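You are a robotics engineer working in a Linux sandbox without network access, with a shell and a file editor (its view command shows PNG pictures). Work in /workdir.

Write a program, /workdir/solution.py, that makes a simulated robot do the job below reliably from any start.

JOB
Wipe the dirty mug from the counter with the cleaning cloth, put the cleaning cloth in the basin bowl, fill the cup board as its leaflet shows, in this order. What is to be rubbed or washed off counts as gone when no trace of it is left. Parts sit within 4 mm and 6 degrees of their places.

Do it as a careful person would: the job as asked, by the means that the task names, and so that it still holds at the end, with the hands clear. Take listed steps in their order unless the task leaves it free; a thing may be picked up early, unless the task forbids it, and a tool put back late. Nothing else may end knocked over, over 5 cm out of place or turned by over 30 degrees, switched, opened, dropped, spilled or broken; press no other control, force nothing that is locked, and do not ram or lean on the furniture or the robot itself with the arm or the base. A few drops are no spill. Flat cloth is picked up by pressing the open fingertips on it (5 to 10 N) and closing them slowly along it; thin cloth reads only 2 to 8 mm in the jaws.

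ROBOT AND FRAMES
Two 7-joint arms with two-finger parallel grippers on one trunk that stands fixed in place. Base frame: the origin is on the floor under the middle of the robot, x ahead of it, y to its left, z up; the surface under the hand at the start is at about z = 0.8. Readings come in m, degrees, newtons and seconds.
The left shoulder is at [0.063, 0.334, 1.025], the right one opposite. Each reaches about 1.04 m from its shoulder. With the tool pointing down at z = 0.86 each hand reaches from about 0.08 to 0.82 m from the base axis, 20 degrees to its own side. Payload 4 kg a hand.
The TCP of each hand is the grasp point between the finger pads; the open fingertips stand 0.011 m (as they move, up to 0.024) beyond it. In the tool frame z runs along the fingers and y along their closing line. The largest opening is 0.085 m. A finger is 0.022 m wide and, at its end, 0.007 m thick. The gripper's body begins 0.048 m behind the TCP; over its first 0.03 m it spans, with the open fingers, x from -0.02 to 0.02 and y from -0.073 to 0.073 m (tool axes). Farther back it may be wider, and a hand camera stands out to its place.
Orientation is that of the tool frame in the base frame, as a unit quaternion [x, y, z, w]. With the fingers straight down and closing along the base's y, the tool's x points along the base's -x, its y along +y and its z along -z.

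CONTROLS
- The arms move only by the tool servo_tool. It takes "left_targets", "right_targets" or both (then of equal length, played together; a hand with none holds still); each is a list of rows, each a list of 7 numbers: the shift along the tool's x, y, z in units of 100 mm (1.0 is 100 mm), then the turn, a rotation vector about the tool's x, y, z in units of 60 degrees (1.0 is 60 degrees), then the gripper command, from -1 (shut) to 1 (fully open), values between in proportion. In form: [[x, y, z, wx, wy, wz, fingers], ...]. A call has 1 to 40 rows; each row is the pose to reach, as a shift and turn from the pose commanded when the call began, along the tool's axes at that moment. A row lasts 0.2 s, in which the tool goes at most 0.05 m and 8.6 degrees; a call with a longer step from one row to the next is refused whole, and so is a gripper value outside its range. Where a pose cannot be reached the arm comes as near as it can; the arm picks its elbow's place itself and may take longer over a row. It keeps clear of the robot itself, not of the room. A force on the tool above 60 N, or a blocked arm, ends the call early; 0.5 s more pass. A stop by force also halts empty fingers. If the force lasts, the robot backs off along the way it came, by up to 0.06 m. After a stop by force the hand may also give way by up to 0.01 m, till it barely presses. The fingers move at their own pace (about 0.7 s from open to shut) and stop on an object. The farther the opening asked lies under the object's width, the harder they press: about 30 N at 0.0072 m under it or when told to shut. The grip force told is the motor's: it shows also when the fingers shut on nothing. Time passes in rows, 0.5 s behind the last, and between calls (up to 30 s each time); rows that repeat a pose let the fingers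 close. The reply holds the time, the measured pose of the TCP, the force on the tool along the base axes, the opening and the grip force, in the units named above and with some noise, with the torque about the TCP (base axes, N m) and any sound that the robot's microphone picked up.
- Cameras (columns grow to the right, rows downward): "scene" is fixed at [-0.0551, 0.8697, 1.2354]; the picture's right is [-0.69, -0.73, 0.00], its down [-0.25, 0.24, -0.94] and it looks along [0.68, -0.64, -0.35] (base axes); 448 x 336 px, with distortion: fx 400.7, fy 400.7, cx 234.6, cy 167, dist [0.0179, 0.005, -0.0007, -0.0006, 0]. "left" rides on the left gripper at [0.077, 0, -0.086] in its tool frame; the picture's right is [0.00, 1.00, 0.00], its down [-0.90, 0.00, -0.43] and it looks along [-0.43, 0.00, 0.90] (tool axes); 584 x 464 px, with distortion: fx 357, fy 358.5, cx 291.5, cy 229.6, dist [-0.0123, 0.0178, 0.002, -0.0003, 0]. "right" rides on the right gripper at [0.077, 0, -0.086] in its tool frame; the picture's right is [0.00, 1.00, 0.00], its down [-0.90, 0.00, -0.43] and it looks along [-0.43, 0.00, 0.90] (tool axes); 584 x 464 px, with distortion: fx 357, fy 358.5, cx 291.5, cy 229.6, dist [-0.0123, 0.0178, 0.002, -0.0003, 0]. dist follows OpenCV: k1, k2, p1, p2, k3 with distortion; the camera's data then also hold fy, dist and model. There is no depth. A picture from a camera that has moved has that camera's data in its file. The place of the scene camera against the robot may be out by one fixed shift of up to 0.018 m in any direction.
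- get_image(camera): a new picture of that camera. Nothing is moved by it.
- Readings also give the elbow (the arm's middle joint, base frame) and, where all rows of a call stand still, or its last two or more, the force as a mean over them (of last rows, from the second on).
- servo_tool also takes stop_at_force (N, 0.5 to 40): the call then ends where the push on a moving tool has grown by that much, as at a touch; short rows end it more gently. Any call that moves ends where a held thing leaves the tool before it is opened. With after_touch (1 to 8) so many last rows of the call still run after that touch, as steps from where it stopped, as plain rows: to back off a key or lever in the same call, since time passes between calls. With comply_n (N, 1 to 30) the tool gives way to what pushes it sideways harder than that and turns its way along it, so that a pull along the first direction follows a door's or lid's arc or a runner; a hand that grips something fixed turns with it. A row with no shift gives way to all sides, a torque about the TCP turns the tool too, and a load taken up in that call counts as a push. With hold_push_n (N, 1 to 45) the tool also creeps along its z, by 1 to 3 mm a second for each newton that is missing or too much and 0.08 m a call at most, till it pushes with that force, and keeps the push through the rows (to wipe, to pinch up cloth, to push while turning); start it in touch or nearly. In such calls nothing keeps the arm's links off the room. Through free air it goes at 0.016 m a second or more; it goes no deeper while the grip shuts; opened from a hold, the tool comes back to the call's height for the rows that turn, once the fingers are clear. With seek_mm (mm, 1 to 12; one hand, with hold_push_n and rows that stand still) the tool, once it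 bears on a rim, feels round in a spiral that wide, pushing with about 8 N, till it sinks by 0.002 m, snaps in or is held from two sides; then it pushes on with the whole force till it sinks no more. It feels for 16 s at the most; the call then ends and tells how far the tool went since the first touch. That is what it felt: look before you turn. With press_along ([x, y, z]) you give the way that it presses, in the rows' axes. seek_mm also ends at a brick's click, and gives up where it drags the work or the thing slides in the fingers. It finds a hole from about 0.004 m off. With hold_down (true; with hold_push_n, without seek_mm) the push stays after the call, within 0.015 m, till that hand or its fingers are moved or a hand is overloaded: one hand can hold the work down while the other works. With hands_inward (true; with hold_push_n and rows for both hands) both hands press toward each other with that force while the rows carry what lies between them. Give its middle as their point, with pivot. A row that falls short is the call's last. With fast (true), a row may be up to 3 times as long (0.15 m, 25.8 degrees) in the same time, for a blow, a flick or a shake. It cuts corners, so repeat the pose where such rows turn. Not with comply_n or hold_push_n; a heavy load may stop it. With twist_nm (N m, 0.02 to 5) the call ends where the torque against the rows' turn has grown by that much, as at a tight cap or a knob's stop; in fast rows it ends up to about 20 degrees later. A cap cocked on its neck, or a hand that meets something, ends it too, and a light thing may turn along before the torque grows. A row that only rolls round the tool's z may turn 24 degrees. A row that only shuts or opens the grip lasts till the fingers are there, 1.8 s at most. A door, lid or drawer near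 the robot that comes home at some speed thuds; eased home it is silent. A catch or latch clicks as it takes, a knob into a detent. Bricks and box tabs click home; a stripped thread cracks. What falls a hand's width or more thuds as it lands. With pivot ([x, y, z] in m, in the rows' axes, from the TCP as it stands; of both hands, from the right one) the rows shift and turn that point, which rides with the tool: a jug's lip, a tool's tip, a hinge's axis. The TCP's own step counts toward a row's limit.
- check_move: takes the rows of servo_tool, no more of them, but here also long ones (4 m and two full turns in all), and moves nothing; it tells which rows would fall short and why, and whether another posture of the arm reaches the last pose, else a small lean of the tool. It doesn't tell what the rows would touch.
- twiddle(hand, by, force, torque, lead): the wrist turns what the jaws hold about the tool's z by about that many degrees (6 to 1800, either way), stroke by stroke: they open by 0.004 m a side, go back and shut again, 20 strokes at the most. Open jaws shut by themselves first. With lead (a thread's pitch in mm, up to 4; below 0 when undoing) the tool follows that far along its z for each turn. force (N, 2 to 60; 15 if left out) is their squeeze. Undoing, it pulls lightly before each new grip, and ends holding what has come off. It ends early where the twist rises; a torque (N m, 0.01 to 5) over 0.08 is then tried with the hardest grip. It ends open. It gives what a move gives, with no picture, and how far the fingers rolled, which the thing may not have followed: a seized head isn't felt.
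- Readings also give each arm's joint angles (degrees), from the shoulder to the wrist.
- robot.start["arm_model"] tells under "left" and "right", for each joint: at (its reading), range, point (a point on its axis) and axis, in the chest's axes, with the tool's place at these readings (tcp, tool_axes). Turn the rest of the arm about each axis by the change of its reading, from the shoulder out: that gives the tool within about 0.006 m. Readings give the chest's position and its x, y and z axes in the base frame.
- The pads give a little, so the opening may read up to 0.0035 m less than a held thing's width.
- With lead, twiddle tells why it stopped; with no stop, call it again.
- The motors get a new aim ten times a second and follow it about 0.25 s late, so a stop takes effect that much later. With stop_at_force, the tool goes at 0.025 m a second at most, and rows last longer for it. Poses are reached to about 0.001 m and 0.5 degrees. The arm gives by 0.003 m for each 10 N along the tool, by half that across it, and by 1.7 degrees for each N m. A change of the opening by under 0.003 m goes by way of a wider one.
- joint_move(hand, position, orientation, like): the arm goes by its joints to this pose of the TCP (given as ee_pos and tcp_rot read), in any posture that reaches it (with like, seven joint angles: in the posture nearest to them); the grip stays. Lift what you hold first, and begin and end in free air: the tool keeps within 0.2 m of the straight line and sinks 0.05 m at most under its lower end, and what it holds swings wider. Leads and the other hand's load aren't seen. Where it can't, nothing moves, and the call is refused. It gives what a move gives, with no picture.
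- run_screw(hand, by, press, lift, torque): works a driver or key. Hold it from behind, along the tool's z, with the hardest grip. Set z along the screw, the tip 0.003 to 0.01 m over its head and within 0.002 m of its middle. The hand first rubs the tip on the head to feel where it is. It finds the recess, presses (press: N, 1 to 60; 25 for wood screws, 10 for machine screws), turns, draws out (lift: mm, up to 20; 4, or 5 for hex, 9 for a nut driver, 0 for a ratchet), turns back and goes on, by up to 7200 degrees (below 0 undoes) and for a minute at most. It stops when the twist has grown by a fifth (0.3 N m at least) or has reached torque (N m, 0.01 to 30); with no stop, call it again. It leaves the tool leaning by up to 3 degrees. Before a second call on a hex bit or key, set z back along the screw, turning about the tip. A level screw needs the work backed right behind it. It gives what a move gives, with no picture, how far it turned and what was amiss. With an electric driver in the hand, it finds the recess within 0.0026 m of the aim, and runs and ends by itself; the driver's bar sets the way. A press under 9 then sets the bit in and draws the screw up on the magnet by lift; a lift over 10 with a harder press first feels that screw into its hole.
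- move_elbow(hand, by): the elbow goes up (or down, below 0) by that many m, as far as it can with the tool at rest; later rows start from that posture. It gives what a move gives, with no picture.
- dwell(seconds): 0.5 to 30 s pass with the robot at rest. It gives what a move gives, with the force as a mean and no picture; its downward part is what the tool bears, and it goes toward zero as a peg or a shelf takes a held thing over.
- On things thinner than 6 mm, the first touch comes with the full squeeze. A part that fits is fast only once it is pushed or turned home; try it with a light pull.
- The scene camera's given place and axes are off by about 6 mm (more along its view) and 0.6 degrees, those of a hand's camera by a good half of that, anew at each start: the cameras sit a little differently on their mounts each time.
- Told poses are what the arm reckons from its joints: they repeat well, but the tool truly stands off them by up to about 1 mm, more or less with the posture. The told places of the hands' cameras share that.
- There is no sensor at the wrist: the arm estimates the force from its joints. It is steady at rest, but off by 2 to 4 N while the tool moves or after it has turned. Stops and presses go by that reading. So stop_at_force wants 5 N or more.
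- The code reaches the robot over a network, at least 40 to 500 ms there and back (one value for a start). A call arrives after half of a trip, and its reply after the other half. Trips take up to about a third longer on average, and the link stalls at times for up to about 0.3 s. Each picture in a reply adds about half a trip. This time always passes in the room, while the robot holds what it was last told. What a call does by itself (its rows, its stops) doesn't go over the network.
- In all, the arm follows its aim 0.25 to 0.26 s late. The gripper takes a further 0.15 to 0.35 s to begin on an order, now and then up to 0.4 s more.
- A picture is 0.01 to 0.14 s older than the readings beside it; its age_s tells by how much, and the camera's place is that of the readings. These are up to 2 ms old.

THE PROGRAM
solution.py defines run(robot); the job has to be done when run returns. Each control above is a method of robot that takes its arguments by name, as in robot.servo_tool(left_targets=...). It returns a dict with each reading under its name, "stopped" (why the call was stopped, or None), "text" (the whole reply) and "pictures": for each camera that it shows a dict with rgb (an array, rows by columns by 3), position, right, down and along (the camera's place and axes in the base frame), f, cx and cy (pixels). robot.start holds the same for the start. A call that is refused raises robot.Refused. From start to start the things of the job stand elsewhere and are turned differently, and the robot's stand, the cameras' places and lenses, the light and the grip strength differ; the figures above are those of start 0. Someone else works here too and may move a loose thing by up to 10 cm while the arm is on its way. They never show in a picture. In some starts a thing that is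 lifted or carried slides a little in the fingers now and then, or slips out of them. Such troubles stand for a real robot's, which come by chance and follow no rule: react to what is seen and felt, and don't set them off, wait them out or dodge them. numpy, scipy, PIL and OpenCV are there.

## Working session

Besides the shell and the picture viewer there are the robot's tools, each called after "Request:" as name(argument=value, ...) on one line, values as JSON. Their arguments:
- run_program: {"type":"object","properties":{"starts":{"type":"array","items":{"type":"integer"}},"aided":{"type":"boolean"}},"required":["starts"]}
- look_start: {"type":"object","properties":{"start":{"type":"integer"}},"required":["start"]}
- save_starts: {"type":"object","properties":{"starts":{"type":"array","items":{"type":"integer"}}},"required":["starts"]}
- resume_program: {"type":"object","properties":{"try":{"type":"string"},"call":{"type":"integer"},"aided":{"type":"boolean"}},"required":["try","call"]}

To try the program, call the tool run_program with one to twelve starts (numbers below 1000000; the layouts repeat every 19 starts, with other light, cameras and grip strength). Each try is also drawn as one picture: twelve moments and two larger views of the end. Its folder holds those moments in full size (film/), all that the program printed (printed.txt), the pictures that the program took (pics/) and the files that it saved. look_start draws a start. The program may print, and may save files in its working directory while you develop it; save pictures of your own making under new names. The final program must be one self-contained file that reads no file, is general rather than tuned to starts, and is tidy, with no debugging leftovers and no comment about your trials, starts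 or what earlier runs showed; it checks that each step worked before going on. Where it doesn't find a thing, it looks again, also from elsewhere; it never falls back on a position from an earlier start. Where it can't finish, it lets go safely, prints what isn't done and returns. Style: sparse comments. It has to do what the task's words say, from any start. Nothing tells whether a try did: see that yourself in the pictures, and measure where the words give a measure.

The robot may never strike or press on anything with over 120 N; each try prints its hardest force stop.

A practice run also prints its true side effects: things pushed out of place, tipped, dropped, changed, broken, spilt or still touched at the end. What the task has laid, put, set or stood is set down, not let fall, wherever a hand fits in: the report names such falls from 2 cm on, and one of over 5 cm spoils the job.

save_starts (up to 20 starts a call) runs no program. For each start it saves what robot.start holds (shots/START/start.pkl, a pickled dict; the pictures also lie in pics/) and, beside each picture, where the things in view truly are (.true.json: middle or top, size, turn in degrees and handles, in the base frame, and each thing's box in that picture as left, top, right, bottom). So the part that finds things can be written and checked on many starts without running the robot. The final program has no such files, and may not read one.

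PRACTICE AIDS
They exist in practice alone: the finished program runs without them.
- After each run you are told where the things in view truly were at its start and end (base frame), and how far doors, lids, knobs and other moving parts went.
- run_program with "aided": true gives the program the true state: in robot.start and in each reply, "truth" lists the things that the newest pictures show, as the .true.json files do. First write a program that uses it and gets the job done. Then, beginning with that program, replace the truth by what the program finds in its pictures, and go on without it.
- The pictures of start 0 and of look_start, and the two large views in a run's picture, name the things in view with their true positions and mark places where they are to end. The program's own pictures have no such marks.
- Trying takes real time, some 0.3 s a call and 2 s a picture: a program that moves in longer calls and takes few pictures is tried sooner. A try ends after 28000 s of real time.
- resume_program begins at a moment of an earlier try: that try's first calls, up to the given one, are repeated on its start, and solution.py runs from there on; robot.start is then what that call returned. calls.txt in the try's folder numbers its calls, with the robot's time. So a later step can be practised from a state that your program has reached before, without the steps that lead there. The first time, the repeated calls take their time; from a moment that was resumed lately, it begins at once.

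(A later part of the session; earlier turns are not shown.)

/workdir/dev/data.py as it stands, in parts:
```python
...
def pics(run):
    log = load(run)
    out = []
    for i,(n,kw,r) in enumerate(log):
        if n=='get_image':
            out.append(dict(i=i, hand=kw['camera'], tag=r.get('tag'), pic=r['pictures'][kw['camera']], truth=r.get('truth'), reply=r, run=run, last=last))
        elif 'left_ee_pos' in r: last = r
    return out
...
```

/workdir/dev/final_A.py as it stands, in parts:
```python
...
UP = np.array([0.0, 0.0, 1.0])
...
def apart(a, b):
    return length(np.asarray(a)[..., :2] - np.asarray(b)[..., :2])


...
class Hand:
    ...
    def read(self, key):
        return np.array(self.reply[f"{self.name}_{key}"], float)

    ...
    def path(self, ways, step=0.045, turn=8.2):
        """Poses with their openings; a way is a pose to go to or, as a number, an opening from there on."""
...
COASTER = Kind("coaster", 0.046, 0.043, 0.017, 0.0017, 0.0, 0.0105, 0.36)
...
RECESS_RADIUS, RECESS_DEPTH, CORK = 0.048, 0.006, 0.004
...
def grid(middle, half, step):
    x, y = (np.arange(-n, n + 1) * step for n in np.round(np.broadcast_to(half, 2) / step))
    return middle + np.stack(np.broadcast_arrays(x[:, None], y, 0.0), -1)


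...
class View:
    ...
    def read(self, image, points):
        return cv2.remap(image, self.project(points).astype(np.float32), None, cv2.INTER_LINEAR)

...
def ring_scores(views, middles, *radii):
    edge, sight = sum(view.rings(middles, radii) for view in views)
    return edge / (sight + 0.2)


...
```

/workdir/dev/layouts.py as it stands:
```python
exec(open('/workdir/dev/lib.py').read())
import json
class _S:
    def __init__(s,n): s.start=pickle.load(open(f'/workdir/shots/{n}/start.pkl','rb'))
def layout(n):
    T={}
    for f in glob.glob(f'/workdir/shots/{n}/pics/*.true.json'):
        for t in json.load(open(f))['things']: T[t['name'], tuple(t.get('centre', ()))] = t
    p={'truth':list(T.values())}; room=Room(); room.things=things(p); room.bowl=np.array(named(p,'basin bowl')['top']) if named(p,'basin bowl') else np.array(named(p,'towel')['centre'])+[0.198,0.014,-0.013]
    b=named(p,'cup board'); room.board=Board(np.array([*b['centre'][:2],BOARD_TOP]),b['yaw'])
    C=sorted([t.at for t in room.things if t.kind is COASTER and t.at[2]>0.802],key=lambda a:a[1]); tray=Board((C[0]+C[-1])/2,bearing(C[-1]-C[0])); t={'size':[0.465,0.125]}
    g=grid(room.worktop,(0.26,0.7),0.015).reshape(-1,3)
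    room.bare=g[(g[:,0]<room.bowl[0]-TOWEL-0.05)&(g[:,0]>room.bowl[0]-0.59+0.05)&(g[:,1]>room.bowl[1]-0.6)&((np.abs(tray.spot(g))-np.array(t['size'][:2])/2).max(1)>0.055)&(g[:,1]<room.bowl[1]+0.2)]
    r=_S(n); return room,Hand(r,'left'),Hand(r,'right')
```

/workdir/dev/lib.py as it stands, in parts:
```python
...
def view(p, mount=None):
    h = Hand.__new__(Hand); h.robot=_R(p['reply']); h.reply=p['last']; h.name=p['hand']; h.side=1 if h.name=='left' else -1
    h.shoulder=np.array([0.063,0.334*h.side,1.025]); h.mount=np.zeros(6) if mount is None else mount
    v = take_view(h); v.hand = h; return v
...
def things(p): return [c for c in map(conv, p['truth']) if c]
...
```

```bash
cd /workdir; sed -n 1,330p dev/p4_job.py
```

```text
class Job:
    def __init__(self, robot):
        self.robot, self.room = robot, Room()
        self.left, self.right = Hand(robot, "left"), Hand(robot, "right")
        self.slid = np.zeros(3)
        self.cloth_taken = False

    @property
    def has_cloth(self):
        return self.cloth_taken and self.right.holds

    def persist(self, step, *arguments, tries=4):
        for remaining in reversed(range(tries)):
            try:
                return step(*arguments)
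            except (Failed, self.robot.Refused) as trouble:
                print("Trouble:", trouble)
                self.back_off()
                if not remaining:
                    raise

    def back_off(self):
        """Lets go of whatever stands on its own, and takes both hands home."""
        for hand in (self.right, self.left):
            back = shifted(hand.aim, -0.04 * axes(hand.aim)[:, 2])
            if not (hand is self.right and self.has_cloth and hand.move(back, step=0.005, stop_at_force=20)):
                hand.grip(min(max(hand.opening, hand.gap + 0.015), OPEN))
                hand.move(back, step=0.02)
            hand.move(at_height(hand.aim, max(hand.aim[2], CLOTH_CLEAR if hand.holds else COUNTER + 0.2)))
            hand.move(hand.home)
            hand.unfold(hand.home)

    def travel(self, hand, goal, opening=OPEN):
        """Goes over whatever stands in the way, with the other hand at home unless it holds something."""
        other = self.left if hand is self.right else self.right
        if hand.holds:
            raise Failed(f"the {hand.name} hand is not free")
        if goal is not hand.home:
            if apart(other.aim, other.home) > 0.02 and not other.holds:
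                self.travel(other, other.home)
            if abs(hand.read("joint angles")[2]) > 75:
                self.travel(hand, hand.home)
                hand.unfold(hand.home)
        for z in np.arange(COUNTER + 0.1, COUNTER + 0.31, 0.02):
            up, over = (at_height(pose, max(z, pose[2])) for pose in (hand.aim, hand.unwound(goal)))
            across = hand.within_reach(between(up, over, 0.02, 4.0))
            if self.room.hand_gap(across).min() > 0.02:
                break
        hand.go(up, opening, *across[1:-1:2], over, goal, goal)

    def view_from(self, hand, pose):
        self.travel(hand, pose)
        return take_view(hand)

    def look(self, hand, point, height, turn=0.0, handle=None):
        pose = plan_look(self.room, hand, point, height, turn, handle)
        if pose is None:
            raise Failed(f"the {hand.name} hand has no room to look")
        return self.view_from(hand, pose)

    def overviews(self, hand):
        """A row of pictures along the hand's side of the counter, each time from a little elsewhere."""
        middle = self.room.worktop + [next(hand.sidesteps), 0.0, 0.4]
        places = (0.48, 0.26, 0.04) if hand is self.left else (-0.5, -0.34, -0.18, -0.02)
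        return [self.view_from(hand, lens_at(middle + [0.0, y, 0.0], 0, 18)) for y in places]

    def survey(self):
        room = self.room
        for hand in (self.right, self.left):
            hand.unfold(hand.home)
        for x, y in ((0.72, -0.2), (0.72, 0.0), (0.6, -0.1), (0.72, -0.4)):
            view = self.view_from(self.right, lens_at([x, y, COUNTER + 0.46], 0, 33))
            room.bowl, clarity = find_bowl(view, np.array([x + 0.12, y + 0.1, BOWL_FLOOR]), (0.2, 0.25))
            print("DBG bowl", room.bowl, clarity)
            if clarity > 0.36:
                break
        else:
            raise Failed("the basin is not to be seen")
        beside_basin = self.view_from(self.right, lens_at(room.worktop + [0.2, -0.42, 0.4], 0, 28))
        right_views = self.overviews(self.right)
        self.calibrate()
        left_views = self.overviews(self.left)
        view = self.view_from(self.left, lens_at(room.bowl + [-0.15, 0.17, 0.34], -20, 38))
        bowl, clarity = find_bowl(view, room.bowl, 0.02)
        print("DBG bowl", bowl, clarity)
        room.bowl = bowl if clarity > 0.3 else room.bowl
        coasters = find_things(room, left_views, [(COASTER,)] * len(RECESSES), [])
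        room.things = coasters + find_things(room, right_views, [MUGS, GLASSES] * 2, coasters)
        tell_apart(right_views, room.cups)
        room.bare = bare_counter(room, left_views + right_views)
        sightings = [find_cloth(room, view.hide_things(room.things), at_height(view.lens, CLOTH_MIDDLE), 0.28)
                     for view in [beside_basin, *right_views]]
        room.cloth = max(sightings, key=lambda sighting: sighting[1])[0]
        print("DBG things", [(t.kind.name, t.at.round(3)) for t in room.things], room.cloth)

    def calibrate(self):
        """Finds the board, and from it how the left hand's camera sits."""
        room, hand = self.room, self.left
        for shift in ([0.17, 0.36, 0.42], [0.1, 0.5, 0.42], [0.05, 0.25, 0.42]):
            view = self.view_from(hand, lens_at(room.worktop + shift, 0, 25))
            board, evidence = find_board(view, at_height(view.lens, BOARD_TOP), 0.18, np.arange(0.0, 360.0, 1.5))
            print("DBG board", board, evidence)
            if evidence > 20:
                views = [self.look(hand, board.at + [x, y, 0], height, turn) for x, y, height, turn in
                         ((-0.02, -0.07, 0.3, -65), (0.02, 0.0, 0.22, 0), (-0.02, 0.07, 0.3, 65))]
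                room.board, hand.mount = calibrate_on_board(views, board)
                print("DBG cal", room.board, hand.mount, [track_board(View(v.picture, hand.mount, v.fingers), room.board) for v in views])
                if all(track_board(View(v.picture, hand.mount, v.fingers), room.board)[1] > 10 for v in views):
                    return
                hand.mount = np.zeros(6)
        raise Failed("the cup board is not to be seen")

    def see_board(self, view=None):
        """Follows the board, from a picture at hand if that is enough. Tells whether it has stayed put."""
        room = self.room
        board, evidence = track_board(view.hide_things(room.things), room.board) if view else (None, 0)
        for turn in (0, 50, -50):
            if evidence < 3:
                view = self.look(self.left, room.board.at, 0.33, turn)
                board = find_board(view, room.board.at, 0.12, room.board.yaw + np.arange(-45.0, 45.0, 1.5))[0]
                known = room.board
                room.move_board(board)
                board, evidence = track_board(view.hide_things(room.things), board)
                room.move_board(known)
        print("DBG see board", board, evidence)
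        if evidence < 3:
            raise Failed("the cup board is not to be seen")
        stayed = apart(board.at, room.board.at) < 0.003
        if not stayed:
            room.move_board(board)
        room.board = board
        return stayed

    def locate(self, hand, thing):
        """Measures a thing from close above, and goes after it if it isn't where it was."""
        room, kind, height, turn = self.room, thing.kind, CLOSE, 0.0
        for attempt in range(6):
            view = self.look(hand, thing.top, height, turn, thing.yaw if kind.handle else None)
            place, clarity = find_vessel(room, view, thing, 0.7 * height)
            in_place = clarity >= kind.clarity and apart(place, thing.at) < 0.02
            if not in_place and room.board.beyond(thing.at) < 0 and not self.see_board():
                continue
            if clarity < kind.clarity:
                print("DBG locate", kind.name, place, clarity, height)
                height, turn = 0.3, (0.0, 50.0, -50.0)[attempt % 3]
                continue
            room.stand(thing, place)
            thing.at = centre_vessel(view, thing)
            if kind.handle:
                thing.yaw = find_handle(room, view, thing)
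            print("DBG locate", kind.name, thing.at, clarity, height, thing.yaw, kind is COASTER and shade(view, thing))
            if in_place and height == CLOSE:
                thing.sunk = None if kind is COASTER else find_low_side(view, thing)
                self.check_neighbours(view, thing)
                return view
            height = CLOSE
        views = self.overviews(self.left if thing.at[1] > room.bowl[1] else self.right)
        thing.at = find_things(room, views, [(kind,)], [other for other in room.things if other is not thing])[0].at
        raise Failed(f"the {kind.name} is not where it was")

    def check_neighbours(self, view, thing):
        room = self.room
        for other in room.cups:
            if other is not thing and apart(other.at, thing.at) < 0.25 and room.board.beyond(other.at) > 0:
                place, clarity = find_vessel(room, view, other, 0.11)
                print("DBG   neighbour", other.kind.name, apart(place, other.at), clarity)
                if clarity > other.kind.clarity + 0.06 and apart(place, other.at) > 0.015:
                    room.stand(other, place)

    @staticmethod
    def check_unmoved(hand, thing):
        clarity = vessel_scores([take_view(hand)], thing.kind, grid(thing.at, 0.01, 0.001)).max()
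        print("DBG   prepinch", clarity)
        if clarity < 0.65 * thing.kind.clarity - 0.04:
            raise Failed(f"the {thing.kind.name} has been moved")

    def nearer_hand(self, thing):
        within_reach = apart(thing.at, self.left.shoulder) < 0.74 or thing.at[1] > 0
        return self.left if within_reach or self.has_cloth else self.right

    def carry(self, thing, plan):
        if plan is None:
            raise Failed(f"there is no way to carry the {thing.kind.name}")
        room, hand, kind = self.room, plan.hand, thing.kind
        print("DBG carry", kind.name, hand.name, plan.cost, plan.take, plan.put, plan.route[0, 2] - plan.take[2])
        self.travel(hand, shifted(plan.take, UP * (kind.bite + 0.015)), PINCH_OPENING)
        self.check_unmoved(hand, thing)
        hand.move(plan.take, step=0.005, stop_at_force=8)
        if hand.aim[2] > plan.take[2] + 0.006:
            raise Failed(f"the fingers don't get onto the rim of the {kind.name}")
        origin, put = Thing(kind, thing.at, thing.yaw), shifted(plan.put, UP * (hand.aim - plan.take)[2])
        hand.grip(0.0)
        if not hand.holds:
            raise Failed(f"the fingers missed the {kind.name}")
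        trouble = self.convey(thing, origin, plan)
        if trouble and hand.holds:
            reached = length((plan.route - hand.aim)[:, :4] * [1, 1, 1, 0.001]).argmin()
            hand.move(*plan.route[reached::-1])
        self.set_down(hand, plan.take if trouble else put)
        place, thing.yaw = carried(origin, plan.take, hand.aim)
        room.stand(thing, place)
        if trouble:
            self.see_board()
            raise Failed(trouble)

    def convey(self, thing, origin, plan):
        """Lifts a pinched thing and takes it along its route. Tells what went wrong, if anything did."""
        room, hand, name = self.room, plan.hand, thing.kind.name
        for lifting in (True, False):
            arrived = hand.move(plan.route[0], step=0.01) if lifting else hand.move(*plan.route)
            thing.at, thing.yaw = carried(origin, plan.take, hand.aim)
            if not hand.holds:
                return f"the {name} slipped from the fingers"
            if not arrived:
                return f"the {hand.name} hand stopped short with the {name}"
            if lifting and thing.kind is not COASTER:
                thing.slid = not thing.slid and has_slid(take_view(hand), thing)
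                if thing.slid:
                    return f"the {name} slid in the fingers"
        if room.board.beyond(thing.at) < 0:
            if track_board(take_view(hand).hide_things(room.things), room.board)[1] < -2:
                return "the cup board has been moved"
        return None

    @staticmethod
    def set_down(hand, pose):
        if hand.holds and hand.move(shifted(pose, UP * 0.008), step=0.005, stop_at_force=10) and hand.holds:
            hand.move(pose, step=0.0015, stop_at_force=8)
        hand.grip(0.024 if hand.holds else 0.05)
        hand.go(shifted(hand.aim, UP * 0.045), step=0.02)

    def wipe_mug(self):
        """Goes on till the mug looks clean and a further round has changed nothing."""
        mug = self.persist(self.find_dirty_mug)
        stains = [1.0]
        for _ in range(8):
            stains.append(self.persist(self.wipe_once, mug))
            print("DBG stains", stains)
            unchanged = sum(earlier - stains[-1] < 0.06 for earlier in stains[:-1])
            if unchanged and stains[-1] < min(0.2 * unchanged, 0.42):
                return
        raise Failed("the mug doesn't come clean")

    def find_dirty_mug(self):
        mugs = sorted((cup for cup in self.room.cups if cup.kind.handle), key=lambda mug: -mug.at[1])
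        return max(mugs, key=lambda mug: stain(self.locate(self.nearer_hand(mug), mug), mug))

    def wipe_once(self, mug):
        """Rubs the inside of the mug for a while, and tells how stained it is then."""
        room, left, right = self.room, self.left, self.right
        self.hold_handle(mug)
        ahead = right.outward(mug.at)
        ends = ahead - 160, min(mug.yaw - 70, ahead + 40)
        inside = pose_at(mug.at + UP * WIPE_HEIGHT, np.mean(ends))
        over = at_height(inside, CLOTH_CLEAR)
        if not self.has_cloth and apart(room.cloth, mug.at) < mug.kind.radius:
            self.travel(right, shifted(inside, UP * 0.08), 0.045)
            self.pinch_cloth(inside)
        elif not self.has_cloth:
            self.fetch_cloth()
        self.carry_cloth(over, over, over, over)
        self.carry_cloth(shifted(inside, UP * 0.06), step=0.03)
        self.carry_cloth(inside, step=0.005, stop_at_force=25)
        strokes = [pose_at(inside[:3], yaw) for yaw in ends] * round(800 / np.ptp(ends))
        self.carry_cloth(*strokes, inside, turn=23)
        self.carry_cloth(over, step=0.03)
        self.carry_cloth(pose_at(room.worktop + [0.04, -0.57, 0.32], *right.home[3:]))
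        left.grip(0.04)
        left.go(handle_poses(mug.at, mug.yaw)[0], step=0.02)
        return stain(self.locate(left, mug), mug)

    def hold_handle(self, mug):
        """Takes the mug by its handle, where the other hand has room to work in it."""
        room, left, right = self.room, self.left, self.right
        for limit in (12.0 if self.cloth_taken else 1.5, 12.0, 12.0, 12.0):
            self.locate(self.nearer_hand(mug), mug)
            print("DBG wiping cost", wiping_cost(room, left, right, mug, mug.at, mug.yaw))
            if wiping_cost(room, left, right, mug, mug.at, mug.yaw) < limit:
                break
            plan = plan_wiping_place(room, left, right, mug)
            if plan or right.holds:
                self.carry(mug, plan)
            else:
                cup = min((cup for cup in room.cups if cup is not mug), key=lambda cup: apart(cup.at, left.shoulder))
                self.locate(right, cup)
                self.carry(cup, plan_aside(room, left, right, cup))
        else:
            raise Failed("there is no room to wipe the mug")
        over, hold = handle_poses(mug.at, mug.yaw)
        self.travel(left, over, 0.04)
        left.go(hold, step=0.005, stop_at_force=8)
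        if not 0.008 < left.grip(0.0) < 0.022:
            raise Failed("the fingers missed the mug's handle")

    def see_cloth(self):
        room = self.room
        for height, turn in ((0.3, 0), (0.3, 0), (0.36, 45), (0.36, -45)):
            view = self.look(self.right, room.cloth, height, turn).hide_things(room.things)
            place, creases = find_cloth(room, view, room.cloth, 0.22)
            print("DBG cloth", place, creases)
            if creases > 0.36:
                moved, room.cloth = apart(place, room.cloth), place
                if moved < 0.06:
                    return
        raise Failed("the cleaning cloth is not to be seen")

    def fetch_cloth(self):
        room, hand = self.room, self.right
        self.see_cloth()
        pinch = plan_reach(room, hand, room.cloth + UP * 0.017, 20)
        self.travel(hand, shifted(pinch, UP * 0.07))
        if apart(find_cloth(room, take_view(hand), room.cloth, 0.15)[0], room.cloth) > 0.03:
            raise Failed("the cleaning cloth has been moved")
        self.pinch_cloth(pinch, flat=self.cloth_taken)
        self.carry_cloth(plan_reach(room, hand, at_height(room.cloth, CLOTH_CLEAR), 20))

    def pinch_cloth(self, pose, flat=False):
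        hand, closing = self.right, np.linspace(self.right.opening, 0.0, 7)
        hand.move(pose, step=0.005, stop_at_force=12)
        if flat:
            hand.go(*[hand.opening] * 8, *closing, hold_push_n=7)
        else:
            hand.go(*closing)
        hand.grip(0.0)
        self.cloth_taken = True

    def carry_cloth(self, *ways, **options):
        arrived = self.right.move(*ways, **options)
```

```bash
cd /workdir; sed -n 331,800p dev/p4_job.py
```

```text
        self.room.cloth = at_height(self.right.aim[:3], CLOTH_MIDDLE)
        if not self.has_cloth:
            raise Failed("the cleaning cloth is not in the fingers")
        if not arrived:
            raise Failed("the right hand stopped short with the cleaning cloth")

    def stow_cloth(self):
        room, hand = self.room, self.right
        if not self.has_cloth:
            self.see_cloth()
            if room.in_bowl(room.cloth):
                return
            self.fetch_cloth()
        self.travel(self.left, self.left.home)
        low = plan_reach(room, hand, room.bowl + [-0.01, -0.085, 0.05], 20)
        high = plan_reach(room, hand, at_height(low[:3], hand.home[2]), low[4])
        self.carry_cloth(at_height(hand.aim, high[2]), high, high, high)
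        self.carry_cloth(low, step=0.02)
        hand.grip(0.06)
        hand.go(shifted(low, -0.08 * axes(low)[:, 2]), high, step=0.03)
        room.cloth[2] += BOWL_FLOOR - COUNTER
        self.see_cloth()
        if not room.in_bowl(room.cloth):
            raise Failed("the cleaning cloth doesn't lie in the bowl")
        self.cloth_taken = False
        self.travel(hand, hand.home)

    def make_room_for_handles(self):
        room, hand = self.room, self.left
        for _ in range(3):
            self.see_board()
            shift = plan_slide(room, hand, self.slid)
            print("DBG slide", shift, handle_gaps(room, room.board))
            if length(shift) < 0.004:
                return
            before = room.board.at
            ridge = min((RECESSES[:2].mean(0), RECESSES[2:].mean(0)), key=lambda spot: room.board.point(spot)[0])
            grip = pose_at(room.board.point(ridge) + UP * 0.0135, room.board.yaw % 180 - 90)
            self.travel(hand, shifted(grip, UP * 0.06), 0.056)
            if not self.see_board(take_view(hand)):
                continue
            self.travel(hand, shifted(grip, UP * 0.03), 0.056)
            hand.go(grip, step=0.004, stop_at_force=10)
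            if hand.grip(0.03) > 0.034:
                hand.move(shifted(grip, shift * (1 + 0.002 / length(shift))), step=0.004, stop_at_force=30)
            hand.grip(0.056)
            hand.go(shifted(hand.aim, UP * 0.04))
            room.move_board(Board(before + shift, room.board.yaw))
            self.slid += shift

    def place_on_board(self, thing, index, share):
        """Carries and corrects a thing till it is seen to sit within this share of the tolerance."""
        room, allowance, nudged = self.room, np.zeros(3), False
        if all(room.board.beyond(other.at) > 0 for other in room.things):
            self.make_room_for_handles()
        for attempt in range(8):
            on_board = room.board.beyond(thing.at) < 0
            plan = None if on_board else self.next_leg(thing, index, allowance)
            hand = plan.hand if plan else self.nearer_hand(thing)
            view = self.locate(hand, thing)
            if room.board.beyond(thing.at) < 0:
                if not self.see_board(view):
                    continue
                miss = (thing.at - room.board.seat(thing.kind, index)) * [1, 1, 0]
                turned = abs(wrap(thing.yaw - yaw_on_board(room, thing)))
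                print("DBG RESULT", thing.kind.name, 1000 * (thing.at - room.board.seat(thing.kind, index)), wrap(thing.yaw - room.board.yaw), thing.sunk)
                if thing.sunk is None and max(length(miss) / 0.004, turned / 6) < (share if attempt < 4 else 0.8):
                    return
                if nudged and thing.sunk is None and length(miss) < 0.006:
                    allowance -= 0.7 * miss
                nudged = True
            plan = self.next_leg(thing, index, allowance)
            if plan is None or plan.hand is hand:
                self.carry(thing, plan)
        raise Failed(f"the {thing.kind.name} doesn't come to sit in its place")

    def next_leg(self, thing, index, allowance):
        foot = self.room.board.seat(thing.kind, index) + allowance
        return plan_leg(self.room, self.left, self.right, thing, foot, yaw_on_board(self.room, thing))

    def fill_board(self):
        """As on the leaflet: the coasters, then the mugs with their handles to the right, then the glasses."""
        room = self.room
        things = sorted(room.things, key=lambda thing: (thing.kind is not COASTER, not thing.kind.handle, -thing.at[1]))
        recesses = sorted(range(4), key=lambda index: -room.board.point(RECESSES[index])[0])
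        recesses += [LABELS.index(cup.kind) for cup in things[4:]]
        for thing, index in zip(things, recesses):
            self.persist(self.place_on_board, thing, index, 0.55)
        for cup in things[4:-1]:
            self.persist(self.place_on_board, cup, LABELS.index(cup.kind), 0.75)
        if any(cup.kind.handle and abs(wrap(cup.yaw - room.board.yaw)) > 6 for cup in room.cups):
            raise Failed("a mug's handle has no room to point as on the leaflet")


def run(robot):
    job = Job(robot)
    steps = {"look over the counter": lambda: job.persist(job.survey, tries=3),
             "wipe the dirty mug": job.wipe_mug,
             "put the cleaning cloth in the basin bowl": lambda: job.persist(job.stow_cloth),
             "fill the cup board": job.fill_board,
             "take the hands clear": lambda: job.persist(job.travel, job.left, job.left.home)}
    for done, step in enumerate(steps.values()):
        try:
            step()
        except (Failed, robot.Refused) as trouble:
            print(f"Giving up, as {trouble}. Not done: {'; '.join(list(steps)[done:])}.")
            if job.has_cloth:
                with suppress(Failed, robot.Refused):
                    job.persist(job.stow_cloth)
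            return
    print("Done.")
```

```bash
cd /workdir; cat dev/lib.py dev/ed.py dev/build.sh; echo ------; cat /tmp/b.py; echo -----; cat dev/data.py; ls runs | tr '\n' ' '; df -h /workdir /tmp
```

```text
import sys; sys.path.insert(0,'/workdir/dev')
from data import *
for _f in ('p1_motion','p2_plan','p3_vision'): exec(open(f'/workdir/dev/{_f}.py').read())
np.set_printoptions(precision=4, suppress=True, linewidth=200)
class _R:
    def __init__(s, r): s.r = r
    def get_image(s, camera): return s.r
def view(p, mount=None):
    h = Hand.__new__(Hand); h.robot=_R(p['reply']); h.reply=p['last']; h.name=p['hand']; h.side=1 if h.name=='left' else -1
    h.shoulder=np.array([0.063,0.334*h.side,1.025]); h.mount=np.zeros(6) if mount is None else mount
    v = take_view(h); v.hand = h; return v
def conv(t):
    k = {'steel coaster': COASTER, 'clear glass': CLEAR_GLASS, 'smoked glass': SMOKED_GLASS}.get(t['name'])
    if t['name'] == 'mug': k = GREY_MUG if t['size'][1] < 0.091 else CREAM_MUG
    if k is None: return None
    c = np.array(t['centre'])-UP*k.height/2
    if k.handle: c -= 0.019*heading(t['yaw'])
    th = Thing(k, c, t['yaw']); th.tilt = t['tilt']
    return th
def things(p): return [c for c in map(conv, p['truth']) if c]
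def named(p, name):
    for t in p['truth']:
        if t['name']==name: return t
import json, os
def shots(run):
    return sorted(f[:-5] for f in glob.glob(f'/workdir/runs/{run}/pics/*.json') if 'true' not in f and '/000_' not in f)
def raw(f):
    pic = {k: np.array(v) if isinstance(v, list) else v for k, v in json.load(open(f+'.json')).items()}
    pic['rgb'] = cv2.imread(f+'.png')[..., ::-1].copy(); return pic
def rawview(f, mount=None, gap=OPEN):
    """a View from an unlogged run's picture file"""
    pic = raw(f); h = f.split('_')[-1]; a = np.radians(25.5)
    R = np.array([pic[k] for k in ('right','down','along')]).T @ np.array([[0,1,0],[-np.cos(a),0,-np.sin(a)],[-np.sin(a),0,np.cos(a)]])
    last = {h+'_tcp_rot': Rotation.from_matrix(R).as_quat(), h+'_ee_pos': pic['position']-R@LENS, h+'_finger_gap': gap}
    return view(dict(reply={'pictures': {h: pic}}, last=last, hand=h), mount)
def recal(run, board):
    L=[f for f in shots(run) if f.endswith('left')]; k=next(i for i,f in enumerate(L) if raw(f)['position'][2]<1.15)
    return calibrate_on_board([rawview(f) for f in L[k:k+3]], Board(np.array([*board[:2],BOARD_TOP]),board[2]))
def edit(f, *pairs):
    f='/workdir/dev/'+{1:'p1_motion',2:'p2_plan',3:'p3_vision',4:'p4_job'}.get(f,f)+'.py'; s=open(f).read()
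    for a,b in pairs:
        assert s.count(a)==1,(s.count(a),a)
        s=s.replace(a,b)
    open(f,'w').write(s)
#!/bin/sh
cd /workdir
if [ -n "$1" ]; then cat dev/p1_motion.py dev/p2_plan.py dev/p3_vision.py dev/p4_job.py "$@" > solution.py
else cat dev/p1_motion.py dev/p2_plan.py dev/p3_vision.py dev/p4_job.py | grep -v '"DBG' > solution.py; fi
python3 -m py_compile solution.py && wc -l solution.py
------
exec(open('/workdir/dev/lib.py').read())
runs=sorted(os.path.basename(r) for r in glob.glob('/workdir/runs/016*'))[int(sys.argv[1])::2]
def M(d): return np.array([0,0,d,0,0,0.])
def one(v,k,feet): return (0.65 * ring_scores([v], feet + UP * (k.height), k.radius, k.radius - k.wall)+ 0.35 * ring_scores([v], feet + UP * CORK, k.floor)).max()
for run in runs:
    P=[p for p in pics(run) if p['hand']=='right']; room=Room(); room.bowl=np.array(named(P[0],'basin bowl')['top']); room.board=Board(np.array([.7,.5,.82]),0)
    L=[(p,min(things(p),key=lambda t:apart(t.at,p['last']['right_ee_pos'] if 'carry' in p['tag'] else p['pic']['position']))) for p in P if p['tag'].split('/')[-1] in ('locate','check_unmoved','convey')]
    p,t=L[0]; ds=np.arange(-0.012,0.0121,0.002); d0=ds[np.argmax([one(view(p,M(d)),t.kind,grid(t.at,0.01,0.001)) for d in ds])]
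    print('==',run,round(d0*1000))
    for p,t in L:
        out=[]; tag=p['tag'].split('/')[-1]; room.things=[t]
        for e in (-0.015,-0.011,0,0.011,0.015):
            v=view(p,M(d0+e))
            if tag=='locate':
                at,c=find_vessel(room,v,t,0.12); u=Thing(t.kind,at); u.at=centre_vessel(v,u); s=f'{c-t.kind.clarity:.2f}/{1000*apart(u.at,t.at):.0f}'
                if t.kind.handle: s+=f'/{wrap(find_handle(room,v,Thing(t.kind,u.at)) -t.yaw) if not room.things.clear() else 0:.0f}'; room.things=[t]
                out.append(s+('SUNK' if find_low_side(v,u) is not None else ''))
            elif tag=='check_unmoved': out.append(f"{vessel_scores([v], t.kind, grid(t.at, 0.01, 0.001)).max()-0.65*t.kind.clarity+0.04:.2f}")
            else: out.append('SLID' if has_slid(v,t) else '-')
        print(t.kind.name[:6],tag[:6],*out,flush=True)
-----
import pickle, glob, numpy as np, sys
sys.path.insert(0,'/workdir/dev')
def load(run):
    f = open(run if run[0] == '/' else f'/workdir/runs/{run}/log.pkl','rb'); log = []
    while f.peek(1): log.append(pickle.load(f))
    return log[0] if isinstance(log[0], list) else log
def pics(run):
    log = load(run)
    out = []
    for i,(n,kw,r) in enumerate(log):
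        if n=='get_image':
            out.append(dict(i=i, hand=kw['camera'], tag=r.get('tag'), pic=r['pictures'][kw['camera']], truth=r.get('truth'), reply=r, run=run, last=last))
        elif 'left_ee_pos' in r: last = r
    return out
R9 = [f'009_start{s}' for s in (1,3,4,9,13,14,6,7)]
def tile(ims, cols, out, gamma=1.5, scale=1, labels=None):
    import cv2
    ims = [np.dstack([m]*3) if m.ndim==2 else m for m in ims]
    ims = [(255*(np.clip(m,0,255)/255)**(1/gamma)).astype('uint8') for m in ims]
    if scale!=1: ims=[cv2.resize(m,None,fx=scale,fy=scale,interpolation=cv2.INTER_AREA if scale<1 else cv2.INTER_CUBIC) for m in ims]
    h=max(m.shape[0] for m in ims); w=max(m.shape[1] for m in ims)
    W=np.zeros((h*((len(ims)+cols-1)//cols), w*min(cols,len(ims)),3),'uint8')
    for k,m in enumerate(ims):
        m=np.ascontiguousarray(m)
        if labels: cv2.putText(m,str(labels[k]),(3,12),cv2.FONT_HERSHEY_SIMPLEX,0.4,(0,255,255),1)
        W[k//cols*h:k//cols*h+m.shape[0], k%cols*w:k%cols*w+m.shape[1]]=m
    cv2.imwrite(out,W[...,::-1])
R10 = [f'010_start{s}' for s in (19,21,24,27,29,30,31,34,16,36,37,33)]
002_start1 003_start0 004_start16 005_start16 006_start1 006_start14 006_start3 006_start4 007_start16 008_start111 008_start130 008_start149 008_start16 008_start35 008_start54 008_start73 008_start92 009_start1 009_start13 009_start14 009_start3 009_start4 009_start6 009_start7 009_start9 010_start16 010_start19 010_start21 010_start24 010_start27 010_start29 010_start30 010_start31 010_start33 010_start34 010_start36 010_start37 011_start11 011_start16 011_start5 012_start0 012_start11 012_start14 012_start16 012_start3 012_start5 012_start6 012_start9 013_start0 013_start1 013_start13 013_start14 013_start16 013_start21 013_start3 013_start37 013_start4 013_start6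 013_start7 013_start9 014_start10 014_start12 014_start15 014_start17 014_start21 014_start24 014_start28 014_start30 014_start33 014_start4 014_start7 014_start8 015_start15 015_start168 015_start18 015_start2 015_start38 015_start39 015_start41 015_start43 015_start44 015_start49 015_start51 015_start8 016_start2 016_start40 016_start42 016_start45 016_start47 016_start48 016_start50 016_start52 016_start55 016_start57 016_start60 016_start63 017_start1000 017_start1001 017_start1002 017_start1003 017_start1004 017_start1005 017_start1006 017_start1007 017_start1008 017_start1009 017_start1010 017_start1011 Filesystem      Size  Used Avail Use% Mounted on
/dev/vda        252G  9.1G   73G  12% /
/dev/vda        252G  9.1G   73G  12% /
```

```bash
cd /workdir; cat dev/fake.py; cat dev/logger.py
```

```text
"""kinematic stand-in with a flat-shaded camera, for dry runs: fake.py layout[:trouble,...] ..."""
exec(open('/workdir/dev/layouts.py').read())
import runpy, os
Rot = Rotation
class Fake:
    class Refused(Exception): pass
    def __init__(s, n, troubles):
        s.room, _, _ = layout(n); s.rng = np.random.default_rng(n); s.troubles = troubles
        s.start = pickle.load(open(f'/workdir/shots/{n}/start.pkl','rb')); s.cam = s.start['pictures']; s.start['pictures'] = {}
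        s.s = dict(s.start); s.s['text'] = ''; s.held = {}; s.cloth = s.room.bowl+[-0.11,-0.382,-0.013]; s.dirt = 1.0; s.lifts = 0
        s.tray = np.array([t.at for t in s.room.things if t.kind is COASTER and t.at[2] > 0.802]); s.board0 = s.room.board.at
    def get_image(s, camera):
        R = Rot.from_quat(s.s[camera+'_tcp_rot']); pic = dict(s.cam[camera]); room = s.room; a = np.radians(25.5)
        pic.update(position=s.s[camera+'_ee_pos']+R.apply(LENS), right=R.apply([0,1,0]), down=R.apply([-np.cos(a),0,-np.sin(a)]), along=R.apply([-np.sin(a),0,np.cos(a)]))
        v = View(pic, np.array([.002,-.002,.003,.004,-.003,.005]), []); im = np.full(v.rgb.shape, (40,40,40), np.uint8)
        def fill(P, c):
            P = np.array(P).reshape(-1,3); loc = (P-v.lens)@v.frame.T; P = P[loc[:,2] > 0.02]
            if len(P) > 2: cv2.fillConvexPoly(im, cv2.convexHull((v.project(P)*16).astype(np.int32)), [int(x) for x in c], cv2.LINE_AA, 4)
        b = at_height(room.bowl, .8)
        fill(grid(b-[0.2,0,0],(0.39,0.7),0.01), (130,110,75)); fill(grid(room.bowl+[.035,0,0],(.22,.25),.01), (150,125,85)); fill(polar(room.bowl+PLUG,[.03]), (30,30,30))
        B = room.board; fill(B.point(grid(np.zeros(3),BOARD_HALF,.01)[...,:2]), (110,70,25))
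        for r in RECESSES: fill(polar(B.point(r),[.048]), (90,55,20))
        for t in sorted(room.things, key=lambda t: (t.kind is not COASTER, -apart(t.at, v.lens))):
            k = t.kind; c = np.array({COASTER:(58,38,20),GREY_MUG:(40,36,28),CREAM_MUG:(190,165,120),SMOKED_GLASS:(90,76,52),CLEAR_GLASS:(165,140,96)}[k])
            if k.handle: fill([t.at+o*heading(t.yaw)+w*heading(t.yaw+90)+UP*z for o,z in ((.04,.07),(.083,.06)) for w in (-.006,.006)], c)
            fill([polar(t.at,[k.floor]),polar(t.top,[k.radius])], c*0.95); fill(polar(t.top,[k.radius]), c*1.1)
            fill(polar(t.top,[k.radius-k.wall]), (2+16*s.dirt,2+6*s.dirt,2) if k is GREY_MUG else c*0.85)
            if apart(t.at, v.lens) < 0.1 or not k.handle: fill(polar(t.at+UP*CORK,[k.floor]), c*1.05)
        g = np.random.default_rng(1); getattr(s, 'inmug', 0) or fill(s.cloth+heading(np.arange(0.,360,72))*.07, (75,60,40))
        for i in range(0 if getattr(s, 'inmug', 0) else 150):
            p = s.cloth+heading(g.uniform(0,360))*.06*g.uniform()**.5; fill(p+g.normal(size=(3,3))*[.008,.008,0], np.array((75,60,40))*g.uniform(.7,1.2))
        pic['rgb'] = np.clip(cv2.GaussianBlur(im.astype(np.float32),(0,0),.8)+s.rng.normal(size=im.shape)*1.2,0,255).astype(np.uint8)
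        return dict(pictures={camera: pic}, stopped=None)
    def joint_move(s, hand, position, orientation, like):
        s.s[hand+'_ee_pos'] = position; s.s[hand+'_tcp_rot'] = orientation; s.s[hand+'_joint angles'] = like; s.s['t'] += 6; s.s['stopped'] = None; return dict(s.s)
    def trouble(s, name):
        if name in s.troubles: s.troubles.remove(name); print('!!!! TROUBLE', name); return True
    def servo_tool(s, **kw):
        room = s.room; s.s['stopped'] = None
        for h in ('left','right'):
            rows = kw.get(h+'_targets')
            if not rows: continue
            a = np.array([[0]*7]+rows); assert len(rows) <= 40 and np.abs(a[:,6]).max() <= 1
            r = Rot.from_rotvec(a[:,3:6]*60, degrees=True); d = (r[:-1].inv()*r[1:]).as_rotvec(degrees=True); st = length(np.diff(a[:,:3],axis=0))
            assert st.max() <= 0.5 and (length(d) <= np.where((st < 1e-6) & (length(d[:,:2]) < 1e-3), 24, 8.6)).all(), (st, d)
            t = s.held.get(h); n = len(rows); slip = False
            if t is not None and st.sum() > 0.5:
                s.lifts += 1
                if s.trouble(f'slip{s.lifts}'): n = n//2; slip = True; s.s['stopped'] = 'slip'
            p0 = np.array(s.s[h+'_ee_pos']); R0 = Rot.from_quat(s.s[h+'_tcp_rot']); p = p0+R0.apply(a[n,:3]/10); R = R0*r[n]
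            s.s[h+'_ee_pos'] = p.round(4).tolist(); s.s[h+'_tcp_rot'] = R.as_quat().tolist(); g = (a[-1,6]+1)*0.0425; s.s['t'] += 0.2*n+0.8
            tip = p+R.apply([0,0,.01]); w = 0.0002
            if t == 'cloth': s.cloth = p-UP*.05; s.dirt = max(0, s.dirt-(p[2] < .87)*length(d).sum()/3000); w = .01
            elif t == 'board': room.move_board(Board(room.board.at+(p-p0)*[1,1,0], room.board.yaw)); w = .044
            elif t == 'handle': w = .0124
            elif t: dR = R*R0.inv(); t.at = p+dR.apply(t.at-p0); t.yaw += dR.as_euler('ZXY',degrees=True)[0]; w = .0051
            if t is not None and (g > w or slip):
                if t == 'cloth': s.cloth = at_height(s.cloth, .843 if room.in_bowl(s.cloth) else .815); s.inmug = any(apart(s.cloth, c.at) < .03 for c in room.cups)
                elif isinstance(t, Thing): z = t.at[2]; room.stand(t, t.at); print('---- released', t.kind.name, 'drop', round(z-t.at[2],4))
                s.held[h] = None; w = .0002
            elif t is None and g < .035:
                c = [c for c in room.things if abs(apart(tip,c.at)-c.kind.radius) < .01 and c.top[2]-.03 < tip[2] < c.top[2]+.01]
                if g > .02: s.held[h] = 'board' if p[2] < .835 and room.board.beyond(p) < 0 else None; w = .044*bool(s.held[h])
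                elif apart(p, s.cloth) < .03 and p[2] < .88 and h == 'right': s.held[h] = 'cloth'; w = .01
                elif c: s.held[h] = c[0]; w = .005
                elif any(apart(p, c.at+.075*heading(c.yaw)) < .01 and p[2] < .87 for c in room.cups): s.held[h] = 'handle'; w = .0124
            s.s[h+'_finger_gap'] = round(max(g, w),4); s.s[h+'_grip_force'] = 25.0*(g < w)
            for c in room.things:
                if length(c.top-p) < .08 and s.trouble(c.kind.name.split()[0]):
                    f = room.free_spots(c); f = f[(apart(f,c.at) < .1) & (apart(f,c.at) > .04)]
                    if len(f): c.at = f[s.rng.integers(len(f))]
            if length(room.board.at-p) < .12 and s.trouble('board'): room.move_board(Board(room.board.at+[.02,.06,0], room.board.yaw+8))
            if length(room.board.at-p) < .15 and isinstance(t, Thing) and t.kind.handle and s.trouble('late'): room.move_board(Board(room.board.at+[.02,.06,0], room.board.yaw+8))
            if length(room.board.at-p) < .17 and isinstance(t, Thing) and t.kind.handle and s.trouble('under'): keep = t.at, t.yaw; room.move_board(Board(room.board.at+[-.03,.06,0], room.board.yaw+8)); t.at, t.yaw = keep
            if length(s.cloth-p) < .1 and s.trouble('cloth'): s.cloth = s.cloth+[-.02,-.08,0]
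        return dict(s.s)
os.makedirs('/tmp/fake', exist_ok=True); os.chdir('/tmp/fake')
for n in sys.argv[1:]:
    print('=====', n); n, _, tr = n.partition(':'); f = Fake(int(n), tr.split(',')); runpy.run_path('/workdir/solution.py')['run'](f); B = f.room.board
    print('END time', round(f.s['t']), 'dirt', f.dirt, 'cloth', f.room.in_bowl(f.cloth), 'board', round(apart(B.at, f.board0),3), 'off', [round(min(apart(t.at, B.point(r)) for r in RECESSES)*1000,1) for t in f.room.things], 'left over', f.troubles)


def _spy(f, callers, label):
    import sys
    def g(*a, **k):
        r = f(*a, **k)
        if callers is None or sys._getframe(1).f_code.co_name in callers: print('DBG', label, r)
        return r
    return g
stain = _spy(stain, None, 'stain'); track_board = _spy(track_board, ('convey',), '  held board'); find_cloth = _spy(find_cloth, ('fetch_cloth',), 'cloth close')
_run = run
def run(robot):
    import pickle, time, traceback
    np.set_printoptions(precision=4, suppress=True, linewidth=200, legacy='1.25')
    log = [0]; out = open('log.pkl', 'wb'); pickle.dump(('start', {}, robot.start), out)
    class Spy:
        start, Refused = robot.start, robot.Refused
        def __getattr__(self, name):
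            def call(**kw):
                r = getattr(robot, name)(**kw)
                r['tag'] = '/'.join(f.name for f in traceback.extract_stack()[:-1] if f.name in Job.__dict__ and f.name not in ('persist', 'view_from', 'look', 'fill_board', 'wipe_mug'))
                log.append(0); pickle.dump((name, kw, r), out); out.flush()
                if name == 'get_image':
                    print(f"#{len(log)-1} pic {kw['camera']} {r['tag']}"); return r
                for h in ('left', 'right'):
                    if h+'_targets' in kw or kw.get('hand') == h:
                        extra = [x[:200] for x in r['text'].split('\n') if not x.startswith(('t:', 'left_', 'right_', 'chest', 'left joints', 'right joints'))]
                        print(f"#{len(log)-1} t{r['t']:.1f}", h[0], r[h+'_ee_pos'], 'F', r[h+'_wrist_force'], 'gap', r[h+'_finger_gap'], r[h+'_grip_force'], 'q', [round(x) for x in r[h+'_joint angles']], r['tag'].split('/')[-1], 'STOP '+str(r['stopped']) if r['stopped'] else '', extra or '')
                return r
            return call
    t0 = time.time()
    try:
        _run(Spy())
    except Exception:
        print(traceback.format_exc())
    finally:
        import resource; print('peak MB', resource.getrusage(resource.RUSAGE_SELF).ru_maxrss//1024, 'cpu', round(time.process_time()))
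        print('wall', round(time.time()-t0), ' '*2500+'.')
```

View /workdir/start0/pics/000_scene.png

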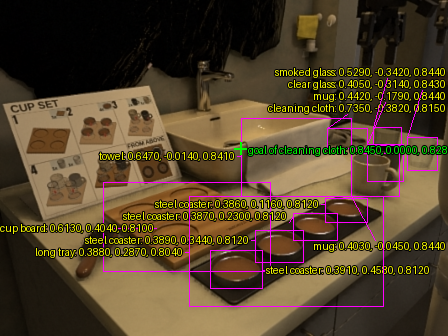

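```bash
cd /workdir; cat > /tmp/c.py <<'E'
exec(open('/workdir/dev/lib.py').read())
import time
runs=sorted(os.path.basename(r) for r in glob.glob('/workdir/runs/01[56]*'))[int(sys.argv[1])::2]
def one(vs,k,feet): return (0.65 * ring_scores(vs, feet + UP * (k.height), k.radius, k.radius - k.wall)+ 0.35 * ring_scores(vs, feet + UP * CORK, k.floor)).max()
ds=np.arange(-0.018,0.0181,0.002)
for run in runs:
    P=[p for p in pics(run) if p['hand']=='right']
    O=[view(p) for p in P if p['tag'].split('/')[-1]=='overviews'][:4]
    T={t.kind:t for p in P[:6] for t in things(p) if t.kind is not COASTER}
    al=O[0].frame[2]; t0=time.time()
    S={k:np.array([one(O,k,grid(t.at-d*al,0.015,0.001)) for d in ds]) for k,t in T.items()}
    R={k:np.array([ring_scores(O,grid(t.top-d*al,0.015,0.001),k.radius,k.radius-k.wall).max() for d in ds]) for k,t in T.items()}
    t1=time.time()-t0
    L=[(p,min(things(p),key=lambda t:apart(t.at,p['pic']['position']))) for p in P if p['tag'].split('/')[-1] in ('locate',)][:4]
    cl=[]
    for p,t in L:
        v=view(p); cl.append((t.kind.name[:2],round(1000*ds[np.argmax([one([v],t.kind,grid(t.at-d*v.frame[2],0.012,0.001)) for d in ds])])))
    f=lambda s: round(1000*ds[s.argmax()])
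    print(run,'over',[(k.name[:2],f(s)) for k,s in S.items()],'sum',f(sum(S.values())),'rims',[f(s) for s in R.values()],f(sum(R.values())),'close',cl,round(t1),flush=True)
E
(python3 /tmp/c.py 0 > /tmp/c0.txt 2>&1 & python3 /tmp/c.py 1 > /tmp/c1.txt 2>&1; wait); cat /tmp/c0.txt /tmp/c1.txt | tr -d "'"
```

```text
015_start15 over [(gr, 0), (cr, 0), (cl, 0), (sm, 2)] sum 0 rims [0, 0, 0, 2] 0 close [(gr, 0)] 15
015_start18 over [(gr, -4), (cr, -4), (cl, -2), (sm, -2)] sum -4 rims [-4, -4, -2, -2] -4 close [] 14
015_start38 over [(gr, -8), (cr, -6), (cl, -4), (sm, -4)] sum -6 rims [-8, -6, -2, -6] -6 close [] 14
015_start41 over [(gr, 4), (cr, 6), (cl, 10), (sm, 6)] sum 6 rims [4, 6, 8, 8] 6 close [(sm, 6)] 13
015_start44 over [(gr, -2), (cr, 0), (cl, 2), (sm, 0)] sum 0 rims [-2, 0, 2, 2] 0 close [(gr, -2), (gr, -2), (gr, 0), (sm, 0)] 13
015_start51 over [(gr, -4), (cr, -4), (cl, -4), (sm, -6)] sum -4 rims [-4, -4, -4, -6] -4 close [] 13
016_start2 over [(gr, -2), (cr, -2), (cl, -2), (sm, 0)] sum -2 rims [-2, 0, 0, 0] -2 close [(gr, -2), (cl, 2)] 13
016_start42 over [(gr, -2), (cr, -6), (cl, -4), (sm, 0)] sum -4 rims [-2, -4, 2, 0] -4 close [(gr, -2), (gr, -2), (gr, -2), (gr, -2)] 13
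016_start47 over [(gr, 0), (cr, 0), (cl, 2), (sm, 2)] sum 2 rims [0, 2, 2, 2] 2 close [(gr, 2), (gr, 2), (cl, 4), (sm, 0)] 13
016_start50 over [(gr, -4), (cr, -6), (cl, -2), (sm, -4)] sum -4 rims [-4, -4, -2, -2] -4 close [(gr, -4)] 13
016_start55 over [(gr, 2), (cr, 0), (cl, 2), (sm, 0)] sum 0 rims [2, 0, 4, 2] 2 close [(gr, 2), (gr, 2), (cl, 4), (sm, 2)] 13
016_start60 over [(gr, -2), (cr, -2), (cl, 0), (sm, -2)] sum -2 rims [-2, -2, 2, 0] -2 close [(sm, 0)] 12
015_start168 over [(gr, 4), (cr, 2), (cl, 6), (sm, 0)] sum 2 rims [4, 2, 6, 0] 4 close [(gr, 2), (gr, 2), (gr, 2), (gr, 2)] 15
015_start2 over [(gr, -4), (cr, -2), (cl, -2), (sm, 0)] sum -2 rims [-4, -2, 0, 0] -2 close [] 14
015_start39 over [(gr, -6), (cr, -6), (cl, -2), (sm, -2)] sum -6 rims [-6, -6, 0, -2] -6 close [(gr, -4), (sm, -4), (cl, -4)] 13
015_start43 over [(gr, -6), (cr, -4), (cl, -4), (sm, -2)] sum -4 rims [-6, -4, -4, -2] -4 close [(sm, -2)] 14
015_start49 over [(gr, -4), (cr, -2), (cl, 0), (sm, -2)] sum -2 rims [-4, -2, -4, -2] -2 close [] 13
015_start8 over [(gr, -6), (cr, -6), (cl, -2), (sm, -6)] sum -6 rims [-6, -6, -2, -6] -4 close [(cl, -4)] 13
016_start40 over [(gr, -4), (cr, -2), (cl, -2), (sm, 0)] sum -2 rims [-4, -2, 0, 0] -2 close [(gr, -2), (cl, 0)] 13
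016_start45 over [(gr, 4), (cr, 4), (cl, 6), (sm, 6)] sum 6 rims [4, 6, 8, 6] 4 close [(gr, 6)] 14
016_start48 over [(gr, -2), (cr, -2), (cl, 0), (sm, -2)] sum -2 rims [-4, 0, 0, -2] -2 close [(gr, 0), (gr, -2), (gr, -2), (cl, 0)] 13
016_start52 over [(gr, 6), (cr, 8), (cl, 6), (sm, 8)] sum 6 rims [6, 6, 10, 8] 6 close [(gr, 8)] 13
016_start57 over [(gr, 2), (cr, 4), (cl, 4), (sm, 4)] sum 4 rims [2, 4, 4, 2] 4 close [] 13
016_start63 over [(gr, 8), (cr, 6), (cl, 10), (sm, 8)] sum 8 rims [6, 8, 12, 10] 8 close [(gr, 8), (gr, 8), (gr, 8), (sm, 8)] 13
```

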